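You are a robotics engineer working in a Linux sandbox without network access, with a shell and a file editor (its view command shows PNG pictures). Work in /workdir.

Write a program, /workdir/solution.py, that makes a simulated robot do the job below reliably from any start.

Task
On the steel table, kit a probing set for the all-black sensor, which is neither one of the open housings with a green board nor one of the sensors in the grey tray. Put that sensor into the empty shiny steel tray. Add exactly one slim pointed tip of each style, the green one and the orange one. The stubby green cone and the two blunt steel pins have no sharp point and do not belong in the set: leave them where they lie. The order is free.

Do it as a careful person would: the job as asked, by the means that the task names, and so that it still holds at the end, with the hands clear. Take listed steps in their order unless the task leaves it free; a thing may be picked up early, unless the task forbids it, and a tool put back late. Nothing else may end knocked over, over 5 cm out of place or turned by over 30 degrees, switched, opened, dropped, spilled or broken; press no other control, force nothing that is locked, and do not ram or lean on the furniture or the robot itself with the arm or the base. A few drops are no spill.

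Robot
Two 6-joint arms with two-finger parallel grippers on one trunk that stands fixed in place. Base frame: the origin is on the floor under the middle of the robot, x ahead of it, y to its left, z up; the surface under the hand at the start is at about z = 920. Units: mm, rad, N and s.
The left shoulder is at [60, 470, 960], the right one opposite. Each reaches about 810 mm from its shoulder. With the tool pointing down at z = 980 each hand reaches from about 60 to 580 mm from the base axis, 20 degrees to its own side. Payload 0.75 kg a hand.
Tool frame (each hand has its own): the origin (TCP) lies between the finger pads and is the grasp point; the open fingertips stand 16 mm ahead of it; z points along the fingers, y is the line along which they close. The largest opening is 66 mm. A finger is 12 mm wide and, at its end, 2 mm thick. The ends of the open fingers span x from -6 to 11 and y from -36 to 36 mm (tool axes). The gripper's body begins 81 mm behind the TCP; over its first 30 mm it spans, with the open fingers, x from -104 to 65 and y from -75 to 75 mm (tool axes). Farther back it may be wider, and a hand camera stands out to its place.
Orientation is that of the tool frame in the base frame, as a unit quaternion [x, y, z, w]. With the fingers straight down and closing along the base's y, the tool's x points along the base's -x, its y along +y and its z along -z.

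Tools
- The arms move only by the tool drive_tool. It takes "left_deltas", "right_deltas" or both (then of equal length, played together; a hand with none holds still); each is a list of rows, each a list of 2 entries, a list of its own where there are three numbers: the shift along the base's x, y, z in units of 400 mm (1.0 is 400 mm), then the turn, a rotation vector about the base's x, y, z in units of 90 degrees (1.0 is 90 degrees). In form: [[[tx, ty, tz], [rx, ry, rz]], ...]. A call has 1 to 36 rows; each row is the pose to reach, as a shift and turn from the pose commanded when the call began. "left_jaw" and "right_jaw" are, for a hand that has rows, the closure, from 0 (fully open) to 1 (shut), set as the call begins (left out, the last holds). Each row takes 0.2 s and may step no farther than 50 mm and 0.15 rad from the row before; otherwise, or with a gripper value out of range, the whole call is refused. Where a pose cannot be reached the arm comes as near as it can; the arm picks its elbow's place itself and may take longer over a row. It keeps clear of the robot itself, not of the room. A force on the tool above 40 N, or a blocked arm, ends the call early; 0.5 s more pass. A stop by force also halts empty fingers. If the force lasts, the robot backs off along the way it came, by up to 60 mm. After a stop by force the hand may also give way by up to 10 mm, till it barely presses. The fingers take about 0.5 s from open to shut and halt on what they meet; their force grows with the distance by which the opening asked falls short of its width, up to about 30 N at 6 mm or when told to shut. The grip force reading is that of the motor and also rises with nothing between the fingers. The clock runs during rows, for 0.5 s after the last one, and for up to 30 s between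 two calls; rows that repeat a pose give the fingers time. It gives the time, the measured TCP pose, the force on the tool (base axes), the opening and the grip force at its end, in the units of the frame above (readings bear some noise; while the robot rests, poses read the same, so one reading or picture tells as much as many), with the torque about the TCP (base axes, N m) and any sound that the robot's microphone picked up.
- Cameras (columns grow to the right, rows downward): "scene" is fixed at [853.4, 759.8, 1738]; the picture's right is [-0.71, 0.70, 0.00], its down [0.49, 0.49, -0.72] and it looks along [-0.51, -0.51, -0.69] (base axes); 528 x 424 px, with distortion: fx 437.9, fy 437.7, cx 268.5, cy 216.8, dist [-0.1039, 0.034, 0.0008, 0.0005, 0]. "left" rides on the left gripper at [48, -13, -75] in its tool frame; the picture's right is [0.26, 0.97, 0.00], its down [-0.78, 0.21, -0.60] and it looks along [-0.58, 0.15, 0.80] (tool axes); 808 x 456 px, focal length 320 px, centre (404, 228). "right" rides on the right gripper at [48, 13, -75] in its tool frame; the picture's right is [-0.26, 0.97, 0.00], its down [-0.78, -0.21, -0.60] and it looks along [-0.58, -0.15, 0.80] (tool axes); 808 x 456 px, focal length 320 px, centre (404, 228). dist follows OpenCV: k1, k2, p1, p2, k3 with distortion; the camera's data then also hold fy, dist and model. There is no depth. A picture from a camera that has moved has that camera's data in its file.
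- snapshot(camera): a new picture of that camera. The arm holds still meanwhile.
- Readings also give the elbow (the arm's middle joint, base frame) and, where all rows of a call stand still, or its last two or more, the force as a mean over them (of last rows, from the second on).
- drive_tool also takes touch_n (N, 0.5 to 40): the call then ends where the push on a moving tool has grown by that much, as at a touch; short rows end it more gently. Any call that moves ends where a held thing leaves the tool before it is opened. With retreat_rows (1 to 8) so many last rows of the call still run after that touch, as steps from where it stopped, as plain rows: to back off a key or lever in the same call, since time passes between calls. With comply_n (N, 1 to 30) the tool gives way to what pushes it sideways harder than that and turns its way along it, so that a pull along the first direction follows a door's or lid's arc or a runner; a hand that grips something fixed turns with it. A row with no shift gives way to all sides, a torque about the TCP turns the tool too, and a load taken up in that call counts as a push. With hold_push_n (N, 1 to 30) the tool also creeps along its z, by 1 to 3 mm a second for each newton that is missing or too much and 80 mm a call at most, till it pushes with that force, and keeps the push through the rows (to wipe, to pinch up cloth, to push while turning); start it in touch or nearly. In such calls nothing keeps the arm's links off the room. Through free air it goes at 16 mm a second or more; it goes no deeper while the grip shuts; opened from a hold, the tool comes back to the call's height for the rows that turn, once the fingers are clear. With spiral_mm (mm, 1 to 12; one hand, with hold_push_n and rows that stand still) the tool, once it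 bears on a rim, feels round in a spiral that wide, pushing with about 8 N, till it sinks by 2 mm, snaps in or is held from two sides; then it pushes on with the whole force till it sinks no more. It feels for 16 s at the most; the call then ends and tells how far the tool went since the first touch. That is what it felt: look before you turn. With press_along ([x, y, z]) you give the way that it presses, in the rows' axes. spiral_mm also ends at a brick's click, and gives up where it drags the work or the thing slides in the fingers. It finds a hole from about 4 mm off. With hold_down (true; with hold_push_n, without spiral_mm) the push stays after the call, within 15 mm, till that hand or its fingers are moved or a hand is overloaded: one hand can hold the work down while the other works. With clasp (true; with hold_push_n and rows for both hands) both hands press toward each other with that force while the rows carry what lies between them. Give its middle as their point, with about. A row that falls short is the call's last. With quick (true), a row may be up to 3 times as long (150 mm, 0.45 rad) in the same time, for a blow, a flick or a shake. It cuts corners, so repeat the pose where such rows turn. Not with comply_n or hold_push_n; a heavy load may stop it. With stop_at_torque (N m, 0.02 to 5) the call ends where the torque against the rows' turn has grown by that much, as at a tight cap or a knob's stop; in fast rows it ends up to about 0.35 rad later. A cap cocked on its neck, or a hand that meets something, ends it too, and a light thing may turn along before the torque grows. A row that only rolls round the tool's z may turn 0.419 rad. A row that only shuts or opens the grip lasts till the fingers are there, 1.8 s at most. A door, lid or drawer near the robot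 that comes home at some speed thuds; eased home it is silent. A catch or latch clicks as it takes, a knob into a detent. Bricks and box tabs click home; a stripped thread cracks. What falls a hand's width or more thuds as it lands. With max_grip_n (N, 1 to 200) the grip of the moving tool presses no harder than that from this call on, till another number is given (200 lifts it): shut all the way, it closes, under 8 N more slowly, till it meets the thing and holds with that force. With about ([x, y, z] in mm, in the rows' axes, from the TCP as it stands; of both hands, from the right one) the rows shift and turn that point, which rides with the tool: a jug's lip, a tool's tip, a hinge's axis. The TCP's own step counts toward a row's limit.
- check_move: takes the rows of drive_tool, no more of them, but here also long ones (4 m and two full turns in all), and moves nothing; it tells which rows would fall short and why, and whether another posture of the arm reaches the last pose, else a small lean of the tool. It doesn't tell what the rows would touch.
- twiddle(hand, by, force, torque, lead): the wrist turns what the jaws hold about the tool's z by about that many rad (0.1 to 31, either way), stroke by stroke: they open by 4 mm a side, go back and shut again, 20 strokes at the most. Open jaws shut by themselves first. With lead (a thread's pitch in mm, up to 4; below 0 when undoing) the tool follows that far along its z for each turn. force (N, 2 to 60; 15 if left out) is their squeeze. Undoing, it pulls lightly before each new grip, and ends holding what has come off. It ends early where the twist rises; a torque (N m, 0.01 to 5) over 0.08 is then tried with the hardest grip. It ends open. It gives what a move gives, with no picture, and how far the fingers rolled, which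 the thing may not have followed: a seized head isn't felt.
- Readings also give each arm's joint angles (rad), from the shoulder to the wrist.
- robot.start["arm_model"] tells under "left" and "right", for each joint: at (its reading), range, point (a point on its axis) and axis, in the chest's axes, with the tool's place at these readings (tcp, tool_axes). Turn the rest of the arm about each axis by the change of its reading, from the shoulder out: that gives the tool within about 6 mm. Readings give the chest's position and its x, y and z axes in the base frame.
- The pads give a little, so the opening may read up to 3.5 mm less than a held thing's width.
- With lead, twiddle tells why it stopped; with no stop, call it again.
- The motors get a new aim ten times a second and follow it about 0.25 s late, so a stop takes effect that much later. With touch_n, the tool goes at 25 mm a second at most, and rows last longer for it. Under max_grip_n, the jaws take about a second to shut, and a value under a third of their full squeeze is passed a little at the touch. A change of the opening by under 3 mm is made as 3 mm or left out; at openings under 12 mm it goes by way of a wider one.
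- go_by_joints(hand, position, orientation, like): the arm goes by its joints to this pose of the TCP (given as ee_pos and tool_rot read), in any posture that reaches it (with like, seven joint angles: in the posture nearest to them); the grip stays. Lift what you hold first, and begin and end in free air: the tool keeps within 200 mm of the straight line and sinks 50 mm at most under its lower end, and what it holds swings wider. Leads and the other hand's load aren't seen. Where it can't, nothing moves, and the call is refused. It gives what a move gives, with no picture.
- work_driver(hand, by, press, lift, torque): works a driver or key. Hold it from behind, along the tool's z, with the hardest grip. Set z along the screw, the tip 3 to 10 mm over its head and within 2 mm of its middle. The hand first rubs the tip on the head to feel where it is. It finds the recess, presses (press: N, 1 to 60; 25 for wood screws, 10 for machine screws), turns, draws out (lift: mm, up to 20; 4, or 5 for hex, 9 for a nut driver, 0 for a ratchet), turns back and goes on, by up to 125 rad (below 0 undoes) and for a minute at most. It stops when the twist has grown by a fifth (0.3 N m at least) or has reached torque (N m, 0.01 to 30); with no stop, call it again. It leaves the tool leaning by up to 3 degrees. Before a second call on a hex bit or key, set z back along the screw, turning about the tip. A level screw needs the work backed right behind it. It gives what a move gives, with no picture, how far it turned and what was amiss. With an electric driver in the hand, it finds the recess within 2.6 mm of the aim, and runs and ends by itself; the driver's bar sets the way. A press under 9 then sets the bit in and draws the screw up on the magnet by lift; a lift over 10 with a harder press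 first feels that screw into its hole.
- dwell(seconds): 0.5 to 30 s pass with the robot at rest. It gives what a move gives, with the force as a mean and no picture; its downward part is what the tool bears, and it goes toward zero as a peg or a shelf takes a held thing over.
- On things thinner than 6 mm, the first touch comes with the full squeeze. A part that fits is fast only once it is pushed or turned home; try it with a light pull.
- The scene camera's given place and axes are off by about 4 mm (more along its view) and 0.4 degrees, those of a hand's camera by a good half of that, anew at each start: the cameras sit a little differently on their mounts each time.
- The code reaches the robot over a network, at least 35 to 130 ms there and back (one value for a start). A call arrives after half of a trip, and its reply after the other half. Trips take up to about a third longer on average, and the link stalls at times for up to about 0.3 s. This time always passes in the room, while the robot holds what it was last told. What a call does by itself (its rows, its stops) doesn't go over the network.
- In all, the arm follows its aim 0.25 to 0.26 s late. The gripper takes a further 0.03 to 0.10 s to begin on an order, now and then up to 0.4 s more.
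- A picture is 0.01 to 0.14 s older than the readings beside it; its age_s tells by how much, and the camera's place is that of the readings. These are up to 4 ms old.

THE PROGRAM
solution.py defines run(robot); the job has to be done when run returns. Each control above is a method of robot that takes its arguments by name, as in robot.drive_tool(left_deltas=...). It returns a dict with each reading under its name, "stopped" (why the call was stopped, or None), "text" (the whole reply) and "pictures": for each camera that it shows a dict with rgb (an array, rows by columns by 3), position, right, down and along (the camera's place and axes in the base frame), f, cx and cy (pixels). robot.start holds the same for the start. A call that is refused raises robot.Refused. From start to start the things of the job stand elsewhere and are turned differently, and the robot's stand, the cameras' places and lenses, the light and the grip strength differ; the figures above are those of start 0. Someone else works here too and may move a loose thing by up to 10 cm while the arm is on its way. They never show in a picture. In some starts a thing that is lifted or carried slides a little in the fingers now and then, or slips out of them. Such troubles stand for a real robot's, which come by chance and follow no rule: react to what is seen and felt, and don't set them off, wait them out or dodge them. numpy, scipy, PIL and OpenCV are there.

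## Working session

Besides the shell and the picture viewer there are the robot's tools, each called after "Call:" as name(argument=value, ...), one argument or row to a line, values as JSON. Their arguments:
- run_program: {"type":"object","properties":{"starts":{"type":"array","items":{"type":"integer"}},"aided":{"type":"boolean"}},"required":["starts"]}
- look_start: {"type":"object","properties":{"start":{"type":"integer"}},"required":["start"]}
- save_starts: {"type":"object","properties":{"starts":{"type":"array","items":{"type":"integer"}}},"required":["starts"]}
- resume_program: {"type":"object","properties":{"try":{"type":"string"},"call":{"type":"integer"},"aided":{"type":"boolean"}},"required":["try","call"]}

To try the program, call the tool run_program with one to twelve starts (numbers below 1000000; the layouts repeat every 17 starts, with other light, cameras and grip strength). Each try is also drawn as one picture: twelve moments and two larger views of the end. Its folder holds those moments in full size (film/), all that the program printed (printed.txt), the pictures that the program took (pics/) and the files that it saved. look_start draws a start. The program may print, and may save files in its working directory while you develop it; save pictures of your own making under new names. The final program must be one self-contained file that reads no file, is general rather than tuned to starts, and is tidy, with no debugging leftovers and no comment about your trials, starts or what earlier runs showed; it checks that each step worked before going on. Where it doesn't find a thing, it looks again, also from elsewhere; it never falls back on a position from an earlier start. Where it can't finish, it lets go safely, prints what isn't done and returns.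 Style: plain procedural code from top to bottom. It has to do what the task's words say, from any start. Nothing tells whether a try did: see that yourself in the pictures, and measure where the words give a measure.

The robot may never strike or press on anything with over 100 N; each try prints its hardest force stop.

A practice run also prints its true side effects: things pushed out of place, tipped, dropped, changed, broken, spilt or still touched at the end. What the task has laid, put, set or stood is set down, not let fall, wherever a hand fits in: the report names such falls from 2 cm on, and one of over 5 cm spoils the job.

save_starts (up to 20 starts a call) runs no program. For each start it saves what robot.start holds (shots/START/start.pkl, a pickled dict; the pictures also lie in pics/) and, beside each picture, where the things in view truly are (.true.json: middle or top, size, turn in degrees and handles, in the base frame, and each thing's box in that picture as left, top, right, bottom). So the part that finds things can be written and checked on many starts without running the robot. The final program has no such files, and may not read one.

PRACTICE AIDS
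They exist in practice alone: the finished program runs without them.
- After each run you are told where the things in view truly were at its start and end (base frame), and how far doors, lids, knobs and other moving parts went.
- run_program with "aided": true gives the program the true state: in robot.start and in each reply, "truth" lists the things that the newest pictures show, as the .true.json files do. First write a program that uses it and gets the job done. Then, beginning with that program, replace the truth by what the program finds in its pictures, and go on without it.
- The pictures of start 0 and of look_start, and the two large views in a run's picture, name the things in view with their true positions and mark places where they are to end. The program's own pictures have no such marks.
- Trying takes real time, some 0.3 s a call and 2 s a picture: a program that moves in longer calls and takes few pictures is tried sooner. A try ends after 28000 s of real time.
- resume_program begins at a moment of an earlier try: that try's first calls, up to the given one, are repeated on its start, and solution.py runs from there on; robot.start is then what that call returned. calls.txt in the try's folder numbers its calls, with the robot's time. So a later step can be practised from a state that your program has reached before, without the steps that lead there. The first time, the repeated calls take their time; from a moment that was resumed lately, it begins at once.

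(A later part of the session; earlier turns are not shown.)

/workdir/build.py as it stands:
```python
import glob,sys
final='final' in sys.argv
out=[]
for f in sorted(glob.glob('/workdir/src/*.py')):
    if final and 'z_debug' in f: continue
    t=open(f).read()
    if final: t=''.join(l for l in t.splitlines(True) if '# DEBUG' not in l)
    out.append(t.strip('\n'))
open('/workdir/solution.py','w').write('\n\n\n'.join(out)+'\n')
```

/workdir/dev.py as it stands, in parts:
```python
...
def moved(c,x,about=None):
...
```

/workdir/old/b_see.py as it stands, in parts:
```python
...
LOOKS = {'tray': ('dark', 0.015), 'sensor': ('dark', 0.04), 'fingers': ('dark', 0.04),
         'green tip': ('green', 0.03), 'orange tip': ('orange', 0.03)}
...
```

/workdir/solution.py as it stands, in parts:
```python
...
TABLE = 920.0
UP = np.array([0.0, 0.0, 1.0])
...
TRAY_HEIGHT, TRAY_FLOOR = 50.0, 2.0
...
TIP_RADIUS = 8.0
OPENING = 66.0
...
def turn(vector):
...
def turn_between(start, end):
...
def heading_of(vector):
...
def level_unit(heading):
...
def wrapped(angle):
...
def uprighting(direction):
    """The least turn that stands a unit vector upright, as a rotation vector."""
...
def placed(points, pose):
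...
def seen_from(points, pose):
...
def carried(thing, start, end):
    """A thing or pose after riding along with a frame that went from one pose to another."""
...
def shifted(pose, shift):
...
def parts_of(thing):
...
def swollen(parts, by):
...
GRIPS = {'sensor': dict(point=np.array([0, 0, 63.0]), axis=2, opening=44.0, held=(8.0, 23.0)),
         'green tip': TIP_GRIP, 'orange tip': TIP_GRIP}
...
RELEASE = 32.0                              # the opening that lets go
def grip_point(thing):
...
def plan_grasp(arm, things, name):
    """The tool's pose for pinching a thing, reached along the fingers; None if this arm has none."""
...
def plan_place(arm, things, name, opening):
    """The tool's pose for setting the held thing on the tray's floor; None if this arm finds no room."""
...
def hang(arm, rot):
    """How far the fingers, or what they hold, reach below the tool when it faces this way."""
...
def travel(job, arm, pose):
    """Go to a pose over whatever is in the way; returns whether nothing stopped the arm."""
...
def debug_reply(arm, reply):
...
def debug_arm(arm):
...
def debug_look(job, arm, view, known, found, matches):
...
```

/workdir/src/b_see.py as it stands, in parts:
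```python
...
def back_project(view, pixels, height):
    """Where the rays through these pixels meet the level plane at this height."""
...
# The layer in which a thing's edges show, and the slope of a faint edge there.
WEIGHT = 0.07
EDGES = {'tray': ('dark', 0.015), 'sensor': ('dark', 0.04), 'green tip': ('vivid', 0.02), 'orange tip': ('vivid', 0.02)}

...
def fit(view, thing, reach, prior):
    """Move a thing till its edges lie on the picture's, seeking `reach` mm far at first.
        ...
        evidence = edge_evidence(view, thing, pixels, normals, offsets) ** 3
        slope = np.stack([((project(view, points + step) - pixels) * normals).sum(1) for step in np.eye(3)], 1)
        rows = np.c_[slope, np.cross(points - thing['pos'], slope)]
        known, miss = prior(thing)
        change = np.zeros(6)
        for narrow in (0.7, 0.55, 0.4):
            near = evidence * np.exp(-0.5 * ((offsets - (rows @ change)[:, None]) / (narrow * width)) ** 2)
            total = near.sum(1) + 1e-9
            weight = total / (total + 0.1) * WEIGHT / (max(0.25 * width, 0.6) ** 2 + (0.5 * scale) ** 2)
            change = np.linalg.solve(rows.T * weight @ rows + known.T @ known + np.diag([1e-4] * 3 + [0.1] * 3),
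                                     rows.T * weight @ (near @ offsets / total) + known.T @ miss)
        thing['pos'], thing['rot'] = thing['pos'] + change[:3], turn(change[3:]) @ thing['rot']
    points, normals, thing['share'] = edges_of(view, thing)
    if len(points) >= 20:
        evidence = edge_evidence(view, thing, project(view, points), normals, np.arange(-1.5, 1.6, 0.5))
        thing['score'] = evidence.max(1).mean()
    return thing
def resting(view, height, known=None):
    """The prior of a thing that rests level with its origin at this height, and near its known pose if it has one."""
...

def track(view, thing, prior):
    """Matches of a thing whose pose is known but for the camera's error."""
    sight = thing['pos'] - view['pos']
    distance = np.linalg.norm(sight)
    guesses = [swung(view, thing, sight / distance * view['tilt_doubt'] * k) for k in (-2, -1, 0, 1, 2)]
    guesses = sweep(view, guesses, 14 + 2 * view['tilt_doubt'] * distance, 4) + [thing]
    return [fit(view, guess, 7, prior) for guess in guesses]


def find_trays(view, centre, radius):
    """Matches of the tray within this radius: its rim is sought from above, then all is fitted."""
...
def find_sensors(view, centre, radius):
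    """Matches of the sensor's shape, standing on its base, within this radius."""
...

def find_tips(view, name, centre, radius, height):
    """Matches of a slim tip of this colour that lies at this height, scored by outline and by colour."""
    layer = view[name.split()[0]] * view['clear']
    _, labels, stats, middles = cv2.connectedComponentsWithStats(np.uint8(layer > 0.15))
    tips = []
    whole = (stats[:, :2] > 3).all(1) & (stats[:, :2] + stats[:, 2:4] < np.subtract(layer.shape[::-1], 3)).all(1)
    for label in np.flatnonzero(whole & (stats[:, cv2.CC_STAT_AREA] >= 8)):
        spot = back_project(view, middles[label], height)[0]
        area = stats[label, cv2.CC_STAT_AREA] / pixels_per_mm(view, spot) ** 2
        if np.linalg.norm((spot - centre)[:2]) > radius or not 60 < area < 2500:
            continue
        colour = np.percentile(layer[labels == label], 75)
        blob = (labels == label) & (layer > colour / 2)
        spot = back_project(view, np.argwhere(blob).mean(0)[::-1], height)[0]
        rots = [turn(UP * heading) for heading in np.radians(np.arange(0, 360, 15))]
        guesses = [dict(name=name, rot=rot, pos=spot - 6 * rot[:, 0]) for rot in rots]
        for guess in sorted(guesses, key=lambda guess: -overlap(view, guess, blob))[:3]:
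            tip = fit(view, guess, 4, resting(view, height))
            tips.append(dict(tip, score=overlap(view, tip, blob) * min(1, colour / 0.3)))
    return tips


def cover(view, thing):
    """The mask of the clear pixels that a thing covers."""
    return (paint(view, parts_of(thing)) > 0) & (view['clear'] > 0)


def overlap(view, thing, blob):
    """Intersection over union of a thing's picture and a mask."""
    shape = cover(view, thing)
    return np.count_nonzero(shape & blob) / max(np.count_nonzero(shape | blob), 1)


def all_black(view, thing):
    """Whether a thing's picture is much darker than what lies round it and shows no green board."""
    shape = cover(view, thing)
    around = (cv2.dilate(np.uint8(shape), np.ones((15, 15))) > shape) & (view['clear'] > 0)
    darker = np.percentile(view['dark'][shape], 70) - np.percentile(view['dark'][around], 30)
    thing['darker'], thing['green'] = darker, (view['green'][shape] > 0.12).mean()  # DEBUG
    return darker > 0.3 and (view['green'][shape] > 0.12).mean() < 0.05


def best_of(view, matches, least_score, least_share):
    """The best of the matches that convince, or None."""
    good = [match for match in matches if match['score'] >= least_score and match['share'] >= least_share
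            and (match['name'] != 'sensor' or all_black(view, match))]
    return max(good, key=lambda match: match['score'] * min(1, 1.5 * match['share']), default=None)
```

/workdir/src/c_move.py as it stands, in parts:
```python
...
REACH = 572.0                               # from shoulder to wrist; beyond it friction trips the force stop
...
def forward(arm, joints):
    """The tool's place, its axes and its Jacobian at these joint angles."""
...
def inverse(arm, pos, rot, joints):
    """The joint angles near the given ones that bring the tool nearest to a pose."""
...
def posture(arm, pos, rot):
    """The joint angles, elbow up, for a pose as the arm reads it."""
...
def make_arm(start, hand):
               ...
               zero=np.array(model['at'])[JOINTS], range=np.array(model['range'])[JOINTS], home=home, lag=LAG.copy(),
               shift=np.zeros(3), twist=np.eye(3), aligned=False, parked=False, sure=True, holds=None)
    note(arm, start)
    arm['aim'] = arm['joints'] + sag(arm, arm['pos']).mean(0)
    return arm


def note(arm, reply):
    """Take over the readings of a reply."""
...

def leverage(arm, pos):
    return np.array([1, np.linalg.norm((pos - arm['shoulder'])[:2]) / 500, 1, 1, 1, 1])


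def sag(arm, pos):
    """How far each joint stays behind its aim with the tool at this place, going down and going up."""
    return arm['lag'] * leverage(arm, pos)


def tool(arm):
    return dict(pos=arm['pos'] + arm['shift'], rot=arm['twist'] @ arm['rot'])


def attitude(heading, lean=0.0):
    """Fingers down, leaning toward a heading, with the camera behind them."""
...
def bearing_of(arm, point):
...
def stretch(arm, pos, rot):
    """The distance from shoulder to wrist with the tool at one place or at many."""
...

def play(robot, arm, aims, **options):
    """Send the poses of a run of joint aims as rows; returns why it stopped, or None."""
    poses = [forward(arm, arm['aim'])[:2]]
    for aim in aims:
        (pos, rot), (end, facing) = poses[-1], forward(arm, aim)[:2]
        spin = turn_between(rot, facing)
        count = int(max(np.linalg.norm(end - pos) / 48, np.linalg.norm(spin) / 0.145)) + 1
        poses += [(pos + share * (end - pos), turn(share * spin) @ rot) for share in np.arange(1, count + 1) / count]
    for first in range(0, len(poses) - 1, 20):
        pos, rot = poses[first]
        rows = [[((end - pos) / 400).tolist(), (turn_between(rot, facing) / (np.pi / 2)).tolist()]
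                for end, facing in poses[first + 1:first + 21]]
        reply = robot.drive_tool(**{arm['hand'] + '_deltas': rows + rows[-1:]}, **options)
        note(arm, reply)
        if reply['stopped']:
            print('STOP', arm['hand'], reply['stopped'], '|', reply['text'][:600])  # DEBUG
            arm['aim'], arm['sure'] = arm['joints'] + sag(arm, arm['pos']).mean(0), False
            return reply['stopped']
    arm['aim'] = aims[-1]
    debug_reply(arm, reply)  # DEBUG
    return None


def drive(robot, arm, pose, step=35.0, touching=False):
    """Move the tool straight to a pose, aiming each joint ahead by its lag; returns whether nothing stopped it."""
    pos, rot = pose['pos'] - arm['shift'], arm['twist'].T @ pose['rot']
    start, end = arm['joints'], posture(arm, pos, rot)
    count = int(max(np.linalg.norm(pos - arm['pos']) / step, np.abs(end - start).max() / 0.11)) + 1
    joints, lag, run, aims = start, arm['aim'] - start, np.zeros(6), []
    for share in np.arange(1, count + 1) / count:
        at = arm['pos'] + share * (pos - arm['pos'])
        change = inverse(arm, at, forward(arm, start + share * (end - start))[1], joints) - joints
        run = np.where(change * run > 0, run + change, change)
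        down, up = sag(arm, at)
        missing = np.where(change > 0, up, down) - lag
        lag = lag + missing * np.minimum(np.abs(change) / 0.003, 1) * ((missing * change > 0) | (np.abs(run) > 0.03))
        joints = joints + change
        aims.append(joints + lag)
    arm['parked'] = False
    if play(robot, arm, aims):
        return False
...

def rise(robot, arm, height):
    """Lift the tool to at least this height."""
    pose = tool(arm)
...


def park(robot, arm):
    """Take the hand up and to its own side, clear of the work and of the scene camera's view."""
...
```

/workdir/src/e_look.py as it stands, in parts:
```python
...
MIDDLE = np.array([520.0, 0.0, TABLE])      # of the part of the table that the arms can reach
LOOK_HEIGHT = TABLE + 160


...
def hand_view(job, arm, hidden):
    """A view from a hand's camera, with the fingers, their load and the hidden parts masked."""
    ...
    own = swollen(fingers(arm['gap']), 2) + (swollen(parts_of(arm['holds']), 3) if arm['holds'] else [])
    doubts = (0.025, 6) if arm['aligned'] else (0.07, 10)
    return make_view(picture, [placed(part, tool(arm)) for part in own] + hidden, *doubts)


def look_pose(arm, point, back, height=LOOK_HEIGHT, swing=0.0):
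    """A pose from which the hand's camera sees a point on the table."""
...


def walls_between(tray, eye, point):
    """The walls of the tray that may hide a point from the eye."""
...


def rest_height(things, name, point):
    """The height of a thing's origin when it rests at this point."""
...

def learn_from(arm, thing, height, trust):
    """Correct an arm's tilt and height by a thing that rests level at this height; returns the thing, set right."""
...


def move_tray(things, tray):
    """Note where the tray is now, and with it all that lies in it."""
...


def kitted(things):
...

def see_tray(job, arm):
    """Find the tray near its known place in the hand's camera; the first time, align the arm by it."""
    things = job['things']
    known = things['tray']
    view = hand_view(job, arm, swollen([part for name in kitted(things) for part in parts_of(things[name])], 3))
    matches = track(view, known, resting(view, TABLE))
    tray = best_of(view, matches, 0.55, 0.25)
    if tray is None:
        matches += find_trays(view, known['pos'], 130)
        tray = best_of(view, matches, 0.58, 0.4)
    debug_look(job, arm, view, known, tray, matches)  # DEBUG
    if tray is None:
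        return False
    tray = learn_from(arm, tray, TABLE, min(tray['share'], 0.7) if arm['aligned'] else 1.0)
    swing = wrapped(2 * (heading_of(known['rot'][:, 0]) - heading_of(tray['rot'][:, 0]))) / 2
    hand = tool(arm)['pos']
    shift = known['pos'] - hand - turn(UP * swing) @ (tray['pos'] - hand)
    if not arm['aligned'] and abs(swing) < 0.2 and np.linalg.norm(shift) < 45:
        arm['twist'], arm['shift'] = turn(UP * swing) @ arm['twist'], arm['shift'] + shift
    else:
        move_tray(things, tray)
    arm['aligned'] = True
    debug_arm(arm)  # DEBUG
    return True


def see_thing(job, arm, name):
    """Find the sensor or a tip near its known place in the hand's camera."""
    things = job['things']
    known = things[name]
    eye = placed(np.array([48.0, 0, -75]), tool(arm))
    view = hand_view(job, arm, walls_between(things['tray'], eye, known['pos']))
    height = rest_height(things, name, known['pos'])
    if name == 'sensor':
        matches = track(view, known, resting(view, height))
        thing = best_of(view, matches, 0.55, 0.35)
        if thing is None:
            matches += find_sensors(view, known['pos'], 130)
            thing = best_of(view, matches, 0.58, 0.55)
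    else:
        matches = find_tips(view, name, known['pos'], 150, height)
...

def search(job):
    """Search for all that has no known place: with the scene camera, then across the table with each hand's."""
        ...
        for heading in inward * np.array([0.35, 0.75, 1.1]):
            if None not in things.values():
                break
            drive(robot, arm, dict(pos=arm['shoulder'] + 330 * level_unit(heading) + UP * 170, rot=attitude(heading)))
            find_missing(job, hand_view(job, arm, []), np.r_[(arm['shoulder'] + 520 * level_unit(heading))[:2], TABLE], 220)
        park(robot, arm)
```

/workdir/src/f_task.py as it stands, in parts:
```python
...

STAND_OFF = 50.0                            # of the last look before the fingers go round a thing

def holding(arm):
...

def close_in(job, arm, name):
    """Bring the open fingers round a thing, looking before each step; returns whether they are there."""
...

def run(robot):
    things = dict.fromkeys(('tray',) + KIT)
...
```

```bash
cd /workdir && python - <<'EOF'
p='/workdir/src/b_see.py';t=open(p).read()
t=t.replace("WEIGHT = 0.07\n","")
t=t.replace("* WEIGHT / (max","* 0.12 / (max")
t=t.replace('''def find_tips(view, name, centre, radius, height):
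    """Matches of a slim tip of this colour that lies at this height, scored by outline and by colour."""''','''def find_tips(view, name, centre, radius, height, known=None):
    """Matches of a slim tip of this colour that lies at this height, scored by how well they cover the colour."""''')
a=t.index("        blob = (labels == label) & (layer > colour / 2)");b=t.index("def cover(")
t=t[:a]+'''        blobs = [(labels == label) & (layer > share * colour) for share in (0.45, 0.65)]
        spot = back_project(view, np.argwhere(blobs[1]).mean(0)[::-1], height)[0]
        rots = [turn(UP * heading) for heading in np.radians(np.arange(0, 360, 15))]
        guesses = [dict(name=name, rot=rot, pos=spot - 6 * rot[:, 0]) for rot in rots]
        guesses = sorted(guesses, key=lambda guess: -overlap(view, guess, blobs))[:3]
        if known is not None:
            guesses.append(dict(known, pos=spot - 6 * known['rot'][:, 0]))
        for guess in guesses:
            tip = fit(view, guess, 4, resting(view, height))
            as_before = known is not None and tip['rot'][:, 0] @ known['rot'][:, 0] > 0.9
            tips.append(dict(tip, score=overlap(view, tip, blobs) * min(1, colour / 0.3) + 0.05 * as_before))
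    return tips


'''+t[b:]
a=t.index("def overlap(");b=t.index("def all_black(")
t=t[:a]+'''def overlap(view, thing, blobs):
    """The best intersection over union of a thing's picture with one of these masks."""
    shape = cover(view, thing)
    return max(np.count_nonzero(shape & blob) / max(np.count_nonzero(shape | blob), 1) for blob in blobs)


'''+t[b:]
t=t.replace('''def track(view, thing, prior):
    """Matches of a thing whose pose is known but for the camera's error."""''','''def track(view, thing):
    """Matches of a thing whose pose is known but for the camera's error."""''')
t=t.replace("return [fit(view, guess, 7, prior) for guess in guesses]","return [fit(view, guess, 7, resting(view, thing['pos'][2], thing)) for guess in guesses]")
t=t.replace('''    """The best of the matches that convince, or None."""''','''    """The best of the matches that convince, or None."""''')
t=t.replace("key=lambda match: match['score'] * min(1, 1.5 * match['share']), default=None)","key=lambda match: match['score'] * min(1, 0.5 + match['share']) * match.get('credit', 1), default=None)")
open(p,'w').write(t)

p='/workdir/src/c_move.py';t=open(p).read()
t=t.replace("aligned=False, parked=False, sure=True, holds=None)\n    note(arm, start)\n    arm['aim'] = arm['joints'] + sag(arm, arm['pos']).mean(0)\n    return arm",
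"aligned=False, parked=False, holds=None)\n    note(arm, start)\n    guess_aim(arm)\n    arm['eye'] = seen_from(np.array(start['pictures'][hand]['position']), arm)\n    arm['gaze'] = np.array(start['pictures'][hand]['along']) @ arm['rot']\n    return arm")
t=t.replace('''def tool(arm):''','''def guess_aim(arm):
    """Take the joints' aims to be what holds the arm where it is; the next moves will show the rest."""
    arm['aim'], arm['guessed'] = arm['joints'] + sag(arm, arm['pos']).mean(0), np.ones(6, bool)


def tool(arm):''')
a=t.index("def play(");b=t.index("def rise(")
t=t[:a]+'''def play(robot, arm, aims, **options):
    """Send the poses of a run of joint aims as rows; returns whether they ran to their end."""
    poses = [forward(arm, arm['aim'])[:2]]
    for aim in aims:
        (pos, rot), (end, facing) = poses[-1], forward(arm, aim)[:2]
        spin = turn_between(rot, facing)
        count = int(max(np.linalg.norm(end - pos) / 48, np.linalg.norm(spin) / 0.145)) + 1
        poses += [(pos + share * (end - pos), turn(share * spin) @ rot) for share in np.arange(1, count + 1) / count]
    for first in range(0, len(poses) - 1, 20):
        pos, rot = poses[first]
        rows = [[((end - pos) / 400).tolist(), (turn_between(rot, facing) / (np.pi / 2)).tolist()]
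                for end, facing in poses[first + 1:first + 21]]
        try:
            reply = robot.drive_tool(**{arm['hand'] + '_deltas': rows + rows[-1:]}, **options)
        except robot.Refused as refusal:
            reply = dict(stopped=str(refusal))
        if reply['stopped']:
            print('STOP', arm['hand'], reply['stopped'], '|', reply.get('text', '')[:900])  # DEBUG
            note(arm, robot.dwell(seconds=1.0))
            guess_aim(arm)
            return False
        note(arm, reply)
        debug_reply(arm, reply)  # DEBUG
    arm['aim'] = aims[-1]
    return True


def learn_lag(arm, start, run):
    """After a free move, correct the lag or the guessed aim of each joint that ended with a clear run."""
    for joint in np.flatnonzero((np.abs(run) > 0.015) & ((arm['joints'] - start) * np.sign(run) > 0.008)):
        side = int(run[joint] > 0)
        surplus = arm['aim'][joint] - arm['joints'][joint] - sag(arm, arm['pos'])[side, joint]
        if arm['guessed'][joint]:
            arm['aim'][joint] -= surplus
            arm['guessed'][joint] = False
        else:
            arm['lag'][side, joint] += 0.5 * np.clip(surplus, -0.02, 0.02)


def drive(robot, arm, pose, step=35.0, touching=False):
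    """Move the tool straight to a pose, aiming each joint ahead by its lag; returns whether it ran to its end."""
    pos, rot = pose['pos'] - arm['shift'], arm['twist'].T @ pose['rot']
    start, end = arm['joints'], posture(arm, pos, rot)
    if np.linalg.norm(forward(arm, end)[0] - pos) > 10:
        print('   UNREACHABLE', pose['pos'].round())  # DEBUG
        return False
    count = int(max(np.linalg.norm(pos - arm['pos']) / step, np.abs(end - start).max() / 0.11)) + 1
    joints, lag, run, aims = start, arm['aim'] - start, np.zeros(6), []
    for share in np.arange(1, count + 1) / count:
        at = arm['pos'] + share * (pos - arm['pos'])
        change = inverse(arm, at, forward(arm, start + share * (end - start))[1], joints) - joints
        run = np.where(change * run > 0, run + change, change)
        down, up = sag(arm, at)
        missing = np.where(change > 0, up, down) - lag
        lag = lag + missing * np.minimum(np.abs(change) / 0.003, 1) * ((missing * change > 0) | (np.abs(run) > 0.03))
        joints = joints + change
        aims.append(joints + lag)
    arm['parked'] = False
    if not play(robot, arm, aims):
        return False
    print('   move', arm['hand'][0], count, pose['pos'].round(), 'miss', (arm['pos'] - pos).round(1), np.degrees(turn_between(rot, arm['rot'])).round(1), 'stretch', stretch(arm, **{k: pose[k] for k in ('pos', 'rot')}).round(), 'gap', arm['gap'])  # DEBUG
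    if not touching:
        learn_lag(arm, start, run)
    return True


def set_fingers(robot, arm, gap):
    if abs(arm['gap'] - gap) > 3 or gap == 0:
        play(robot, arm, [arm['aim']] * 3, **{arm['hand'] + '_jaw': float(1 - gap / OPENING)})


'''+t[b:]
t=t.replace('''def leverage(arm, pos):
    return np.array([1, np.linalg.norm((pos - arm['shoulder'])[:2]) / 500, 1, 1, 1, 1])


''','')
t=t.replace("return arm['lag'] * leverage(arm, pos)","return arm['lag'] * [1, np.linalg.norm((pos - arm['shoulder'])[:2]) / 500, 1, 1, 1, 1]")
open(p,'w').write(t)

p='/workdir/src/e_look.py';t=open(p).read()
t=t.replace("doubts = (0.025, 6) if","doubts = (0.035, 7) if")
a=t.index("def look_pose(");b=t.index("def walls_between(")
t=t[:a]+'''def look_pose(arm, point, height, least_lean, ahead, swing):
    """A pose at this height from which the hand's camera sees a point, `ahead` rad beyond the fingers' way."""
    sight = np.sin(ahead) * level_unit(heading_of(arm['gaze'])) + np.cos(ahead) * UP
    for lean in np.arange(least_lean, 0.95, 0.04):
        rot = attitude(bearing_of(arm, point) + swing, lean)
        eye, ray = rot @ arm['eye'], rot @ sight
        pos = point - eye + ray * (height + eye[2] - point[2]) / ray[2]
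        if stretch(arm, pos, rot) < REACH:
            break
    return dict(pos=pos, rot=rot)


'''+t[b:]
a=t.index("def learn_from(");b=t.index("def move_tray(")
t=t[:a]+'''def levelled(thing, height):
    """A thing set level, with its origin at this height."""
    return dict(thing, pos=np.r_[thing['pos'][:2], height], rot=turn(uprighting(thing['rot'][:, 2])) @ thing['rot'])


def learn_from(arm, thing, height):
    """Correct an arm's tilt and height by a thing that rests level at this height; returns the thing, set right."""
    before = tool(arm)
    arm['twist'] = turn(uprighting(thing['rot'][:, 2])) @ arm['twist']
    thing = carried(thing, before, tool(arm))
    arm['shift'] = arm['shift'] + UP * (height - thing['pos'][2])
    return levelled(thing, height)


'''+t[b:]
a=t.index("def see_tray(");b=t.index("def search(")
t=t[:a]+'''def see_tray(job, arm):
    """Find the tray in the hand's camera: align the arm by it, or note that it has been moved."""
    things = job['things']
    known = things['tray']
    view = hand_view(job, arm, swollen([part for name in kitted(things) for part in parts_of(things[name])], 3))
    matches = track(view, known)
    tray = best_of(view, matches, 0.53, 0.12 if arm['aligned'] else 0.4)
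    if tray is None:
        matches += find_trays(view, known['pos'], 130)
        tray = best_of(view, matches, 0.56, 0.3)
    debug_look(job, arm, view, known, tray, matches)  # DEBUG
    if tray is None:
        return False
    tray = learn_from(arm, tray, TABLE)
    swing = wrapped(2 * (heading_of(known['rot'][:, 0]) - heading_of(tray['rot'][:, 0]))) / 2
    hand = tool(arm)['pos']
    shift = known['pos'] - hand - turn(UP * swing) @ (tray['pos'] - hand)
    if abs(swing) < 0.16 and np.linalg.norm(arm['shift'] + shift) < 35:
        arm['twist'], arm['shift'] = turn(UP * swing) @ arm['twist'], arm['shift'] + shift
    else:
        print('TRAY MOVED', swing, shift)  # DEBUG
        move_tray(things, tray)
    arm['aligned'] = True
    debug_arm(arm)  # DEBUG
    return True


def see_thing(job, arm, name):
    """Find the sensor or a tip near its known place in the hand's camera."""
    things = job['things']
    known = things[name]
    view = hand_view(job, arm, walls_between(things['tray'], placed(arm['eye'], tool(arm)), known['pos']))
    if name == 'sensor':
        matches = track(view, known)
        thing = best_of(view, matches, 0.52, 0.35)
        if thing is None:
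            matches += find_sensors(view, known['pos'], 130)
            thing = best_of(view, matches, 0.52, 0.5)
    else:
        matches = find_tips(view, name, known['pos'], 150, known['pos'][2], known)
        thing = best_of(view, matches, 0.76, 0.5)
    debug_look(job, arm, view, known, thing, matches)  # DEBUG
    if thing is not None:
        things[name] = learn_from(arm, thing, rest_height(things, name, thing['pos']))
        debug_arm(arm)  # DEBUG
    return thing is not None


def look_for(job, arm, name):
    """Look at the tray or a thing with the empty hand, from up to three sides, till it is seen."""
    set_fingers(job['robot'], arm, OPENING)
    height, lean, ahead = LOOKS.get(name, LOOKS['tip'])
    for swing, higher in ((0, 0), (0.7, 35), (-0.7, 35)):
        travel(job, arm, look_pose(arm, job['things'][name]['pos'] + UP * 25 * (name in LOOKS), TABLE + height + higher, lean, ahead, swing))
        if see_tray(job, arm) if name == 'tray' else see_thing(job, arm, name):
            return True
    return False


def find_missing(job, view, centre, radius):
    """Search a wide view for all that has no known place; places that misled before count for less."""
    things = job['things']
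    for name in [name for name in things if things[name] is None]:
        if name == 'tray':
            matches, least = find_trays(view, centre, min(radius, 330)), (0.47, 0.5)
        elif name == 'sensor':
            matches, least = find_sensors(view, centre, radius), (0.55, 0.7)
        else:
            matches, least = find_tips(view, name, centre, radius, TABLE + TIP_RADIUS), (0.45, 0.7)
        for match in matches:
            match['credit'] = 0.7 ** sum(np.linalg.norm((match['pos'] - place)[:2]) < 40 for place in job['misled'][name])
        match = best_of(view, matches, *least)
        debug_look(job, None, view, None, match, matches)  # DEBUG
        if match is not None:
            things[name] = levelled(dict(match, credit=1), rest_height(things, name, match['pos']))


'''+t[b:]
t=t.replace("LOOK_HEIGHT = TABLE + 160\n","LOOKS = {'tray': (160, 0.3, 0.45), 'sensor': (170, 0.1, 0.36), 'tip': (125, 0.0, 0.33)}\n")
t=t.replace("""            if None not in things.values():
                break
""","""            if None not in things.values():
                break
            set_fingers(robot, arm, OPENING)
""")
open(p,'w').write(t)

p='/workdir/src/f_task.py';t=open(p).read()
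a=t.index("def close_in(");b=t.index("def run(")
t=t[:a]+'''def follow(grasp, before, now):
    """The grasp, shifted with its thing; None if the thing is not about where it was."""
    if np.linalg.norm(now['pos'] - before['pos']) < 18 and np.linalg.norm(turn_between(before['rot'], now['rot'])) < 0.25:
        return carried(grasp, before, now)
    return None


def close_in(job, arm, name):
    """Bring the open fingers round a thing, looking before each step; returns whether they are there."""
    robot, things = job['robot'], job['things']
    sink = UP * 7 * (name != 'sensor')
    grasp = None
    for attempt in range(5):
        grasp = grasp or plan_grasp(arm, things, name)
        if grasp is None:
            return False
        print('  grasp', grasp['pos'].round(), 'lean', np.degrees(np.arccos(-grasp['rot'][2, 2])).round(), 'cost', round(grasp['cost'], 1))  # DEBUG
        thing = things[name]
        start = shifted(grasp, sink - STAND_OFF * grasp['rot'][:, 2])
        near = np.linalg.norm(start['pos'] - tool(arm)['pos']) < STAND_OFF + 15
        near &= np.linalg.norm(turn_between(tool(arm)['rot'], start['rot'])) < 0.3
        if not (drive(robot, arm, start, 20) if near else travel(job, arm, start)):
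            return False
        set_fingers(robot, arm, GRIPS[name]['opening'])
        if not see_thing(job, arm, name):
            if not look_for(job, arm, name):
                return False
            grasp = None
            continue
        grasp, thing = follow(grasp, thing, things[name]), things[name]
        if grasp is None:
            continue
        print('  off', (seen_from(grasp['pos'] + sink, tool(arm)) - UP * STAND_OFF).round(1))  # DEBUG
        if not drive(robot, arm, shifted(grasp, sink), 12, touching=True):
            return False
        if see_thing(job, arm, name):
            grasp = follow(grasp, thing, things[name])
        if grasp is None:
            continue
        off = seen_from(grasp['pos'] + sink, tool(arm))
        print('  off at grasp', off.round(1))  # DEBUG
        if (np.abs(off) < np.add([5, 8, 6], attempt)).all():
            return name == 'sensor' or drive(robot, arm, shifted(grasp, -UP * 1.5), 5, touching=True)
    return False


def pick(job, arm, name):
    """Pinch a thing and lift it; returns whether it is held."""
    robot, things = job['robot'], job['things']
    if not close_in(job, arm, name):
        return False
    set_fingers(robot, arm, 0)
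    pose = tool(arm)
    thing = things[name]
    thing = shifted(thing, -pose['rot'][:, 1] * seen_from(grip_point(thing), pose)[1])
    arm['holds'] = dict(thing, pos=seen_from(thing['pos'], pose), rot=pose['rot'].T @ thing['rot'])
    arm['level'], arm['source'] = pose['rot'], pose
    print('  gripped', name, arm['gap'], seen_from(grip_point(thing), pose).round(1))  # DEBUG
    return holding(arm) and rise(robot, arm, pose['pos'][2] + 45) and holding(arm)


def let_go(job, arm):
    """Open the fingers a little, note where the thing should now lie, and lift the hand off it."""
    robot, things, held, pose = job['robot'], job['things'], arm['holds'], tool(arm)
    name, pos = held['name'], placed(held['pos'], pose)
    things[name] = levelled(dict(name=name, pos=pos, rot=pose['rot'] @ held['rot']), rest_height(things, name, pos))
    set_fingers(robot, arm, RELEASE)
    arm['holds'] = None
    rise(robot, arm, max(pose['pos'][2] + 45, TABLE + 95))


def set_down(job, arm, pose):
    """Lower the held thing till what is under it bears the arm; returns whether that was near the pose."""
    for deeper in (4, 9, 15, 22):
        goal = shifted(pose, -UP * deeper)
        if not drive(job['robot'], arm, goal, 12, touching=True) or tool(arm)['pos'][2] - goal['pos'][2] > 5:
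            break
    print('  set down at', (tool(arm)['pos'] - pose['pos']).round(1), deeper, arm['gap'])  # DEBUG
    return tool(arm)['pos'][2] - pose['pos'][2] < 22


def deliver(job, arm):
    """Carry the held thing over the tray and set it down in it; returns whether it got there."""
    things, name = job['things'], arm['holds']['name']
    for attempt, swing in enumerate((0, 0.5, -0.5, 0, 0.25)):
        height = TABLE + TRAY_HEIGHT + 28 + hang(arm, attitude(0, CARRY_LEAN)) + 10 * attempt
        arrived = travel(job, arm, look_pose(arm, things['tray']['pos'] + UP * 25, max(height, TABLE + 115), CARRY_LEAN, 0.3, swing))
        if not holding(arm):
            return False
        if not arrived or not see_tray(job, arm):
            continue
        tray, place = things['tray'], plan_place(arm, things, name, RELEASE)
        if place is None:
            return False
        print('  place', seen_from(place['pos'], tray).round(), 'lean', np.degrees(np.arccos(-place['rot'][2, 2])).round(), 'cost', round(place['cost'], 1))  # DEBUG
        arrived = travel(job, arm, shifted(place, UP * (TRAY_HEIGHT + 26)))
        if not holding(arm):
            return False
        if arrived and (see_tray(job, arm) or attempt > 0) and things['tray'] is tray:
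            if set_down(job, arm, place):
                return True
    return False


def confirm(job, arm, name):
    """Look for the tray or a thing where it is thought to be; forget that place if it is not there."""
    if look_for(job, arm, name):
        return True
    job['misled'][name].append(job['things'][name]['pos'])
    job['things'][name] = None
    return False


def nearest_arm(job, name):
    """The arm that is nearer to a thing, with the other one parked."""
    arm, other = sorted(job['arms'].values(), key=lambda arm: np.linalg.norm(job['things'][name]['pos'] - arm['shoulder']))
    park(job['robot'], other)
    return arm


def kit(job, name):
    """One attempt at getting a thing into the tray."""
    arm = nearest_arm(job, name)
    if not (arm['aligned'] or confirm(job, arm, 'tray')) or not confirm(job, arm, name) or name in kitted(job['things']):
        return
    if pick(job, arm, name) and not deliver(job, arm) and holding(arm):
        travel(job, arm, shifted(arm['source'], UP * 30))
        set_down(job, arm, arm['source'])
        confirm_tray = True
    if arm['holds']:
        print('  let go', arm['gap'], tool(arm)['pos'].round())  # DEBUG
        let_go(job, arm)
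        confirm(job, arm, name)


'''+t[b:]
t=t.replace("STAND_OFF = 50.0  ","CARRY_LEAN = 0.7\nSTAND_OFF = 45.0  ")
open(p,'w').write(t)
EOF
python build.py && python -c "import ast;ast.parse(open('solution.py').read())" && cat t1.py
```

```text
from lib import *
def top(M):
    out=[]
    for m in sorted(M,key=lambda m:-m['score']):
        if all(np.linalg.norm(m['pos']-o['pos'])>30 for o in out): out.append(m)
    return out
for s in map(int,sys.argv[1:]):
    d=pickle.load(open(f'shots/{s}/start.pkl','rb'))
    T=json.load(open(f'shots/{s}/pics/000_scene.true.json'))['things']
    g=lambda n:[x for x in T if x['name']==n]
    v=make_view(d['pictures']['scene'],[],.001,.5);C=np.array([520,0,920.])
    M=top(find_trays(v,C,330));t=best_of(v,M,.4,.4)
    x=g('steel tray')[0]
    o=f"{s} tray {(t['pos']-x['centre']+[0,0,25])[:2].round()} {(yaw(t)-x['yaw']+90)%180-90:.1f} "+' '.join(f"{a['score']:.2f}" for a in M[:2])
    M=top(find_sensors(v,C,520));x=g('pressure sensor')[0];t=best_of(v,M,.5,.7)
    o+=f" | sens {(t['pos']-x['centre']+[0,0,37])[:2].round()} {(yaw(t)-x['yaw']+180)%360-180:.0f} "+' '.join(f"{a['score']:.2f}/{a['darker']:.2f}/{a['green']:.2f}" for a in M if 'darker' in a)
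    for n,x in zip(('orange tip','green tip'),g('dosing nozzle')):
        F=top(find_tips(v,n,C,520,928))
        o+=f" | {n[0]} "+(f"{(F[0]['pos']-x['centre'])[:2].round()} {yaw(F[0]):.0f} " if F else '')+' '.join(f"{a['score']:.2f}" for a in F[:2])
    print(o)
```

```bash
cd /workdir && sed -i "s/        confirm_tray = True/        arm['aligned'] = False/" src/f_task.py && python build.py && ls shots | tr '\n' ' ' && (python t1.py $(ls shots | sort -n | head -20) > t1a.out & python t1.py $(ls shots | sort -n | tail -n +21) > t1b.out; wait; cat t1a.out t1b.out)
```

```text
0 1 10 11 12 13 14 15 16 17 18 19 2 3 4 5 6 7 8 9 0 tray [-5. -1.] -0.4 0.61 0.44 | sens [-9. -3.] 0 0.74/1.55/0.00 0.65/1.23/0.22 | o [ -8. -17.] 97 0.77 0.18 | g [-10. -17.] 93 0.63 0.50
1 tray [19. -5.] -1.3 0.56 0.37 | sens [12. -3.] 0 0.76/1.26/0.00 0.73/1.00/0.30 | o [ 13. -15.] 88 0.84 0.15 | g [ 14. -15.] 86 0.81 0.34
2 tray [-1.  9.] 0.8 0.64 0.43 | sens [-6.  3.] -1 0.71/1.10/0.00 0.61/1.16/0.22 0.59/1.10/0.21 | o [-2.  0.] 99 0.77 0.33 | g [ 0. -0.] 98 0.79 0.61
3 tray [19. 11.] -0.8 0.50 0.40 | sens [11.  5.] -0 0.74/1.30/0.00 | o [15. -0.] 92 0.82 0.10 | g [21. -0.] 86 0.64 0.35
4 tray [8. 6.] 0.0 0.60 0.42 | sens [3. 0.] -0 0.76/1.06/0.00 0.61/1.21/0.17 | o [  2. -11.] 100 0.76 0.14 | g [  3. -10.] 94 0.76 0.50
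5 tray [ 5. -5.] -0.4 0.59 0.24 | sens [-2. -1.] -0 0.75/1.18/0.00 | o [  2. -15.] 95 0.62 0.27 | g [  2. -15.] 92 0.80 0.45
6 tray [ 2. -5.] 0.4 0.59 0.40 | sens [-2.  1.] 0 0.71/1.13/0.00 | o [  1. -16.] 92 0.90 0.15 | g [  1. -16.] 92 0.86 0.27
7 tray [-0. -7.] -0.3 0.58 0.45 | sens [-0. -8.] 1 0.66/1.18/0.00 | o [ -2. -19.] 90 0.84 0.14 | g [ -1. -18.] 91 0.84 0.28
8 tray [-2.  2.] 0.1 0.64 | sens [-5.  3.] 0 0.75/1.18/0.00 | o [ -4. -12.] 92 0.85 0.23 | g [ -4. -11.] 92 0.80 0.41
9 tray [ 9. -3.] -0.2 0.62 0.25 | sens [6. 2.] 0 0.74/1.22/0.00 | o [  9. -16.] 94 0.75 0.28 | g [  9. -17.] 93 0.85 0.36
10 tray [-0.  6.] 0.0 0.64 0.40 | sens [-1.  2.] 1 0.72/1.07/0.00 0.60/1.25/0.24 0.58/1.28/0.23 | o [-2. -7.] 88 0.78 0.25 | g [-1. -8.] 98 0.82 0.34
11 tray [-0. -2.] 0.4 0.55 0.36 | sens [-1. -4.] -1 0.69/1.16/0.00 0.61/1.16/0.22 0.60/1.14/0.23 | o [ -0. -14.] -72 0.74 0.28 | g [  1. -16.] 86 0.72 0.61
12 tray [-1. -8.] -0.7 0.53 0.27 | sens [-3. -7.] 1 0.73/1.47/0.00 | o [ -2. -16.] 90 0.90 0.22 | g [ -1. -15.] 90 0.77 0.19
13 tray [-1. -1.] -0.3 0.60 0.26 | sens [-3.  0.] -0 0.76/1.15/0.00 | o [ -3. -14.] 90 0.87 0.32 | g [ -4. -14.] 91 0.85 0.35
14 tray [21.  2.] -0.3 0.63 0.44 | sens [16. -1.] -1 0.73/1.04/0.00 0.62/0.90/0.24 0.61/0.94/0.26 | o [ 19. -12.] 100 0.71 0.21 | g [ 20. -12.] 99 0.73 0.31
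15 tray [20.  6.] 0.6 0.54 0.38 | sens [12.  6.] 0 0.74/1.15/0.00 | o [19. -5.] 88 0.69 | g [21. -4.] 91 0.65 0.33
16 tray [ 7. -5.] 0.0 0.58 0.27 | sens [ 1. -6.] -0 0.74/1.33/0.00 | o [  3. -18.] 91 0.80 0.17 | g [  4. -18.] 90 0.85 0.40
17 tray [ 7. -7.] 0.2 0.57 0.37 | sens [-3. -6.] 1 0.78/1.23/0.00 | o [  4. -21.] 91 0.83 0.16 | g [  3. -21.] 89 0.88 0.41
18 tray [ 7. -0.] -1.2 0.58 0.34 | sens [2. 3.] 0 0.78/1.27/0.00 | o [  2. -11.] 89 0.86 0.10 | g [  3. -11.] 89 0.84 0.41
19 tray [-3.  2.] 0.5 0.59 0.44 | sens [-2. -1.] 0 0.78/1.40/0.00 0.64/1.21/0.21 0.60/1.24/0.21 | o [ -4. -13.] 92 0.81 0.20 | g [ -5. -14.] 94 0.73 0.33
```

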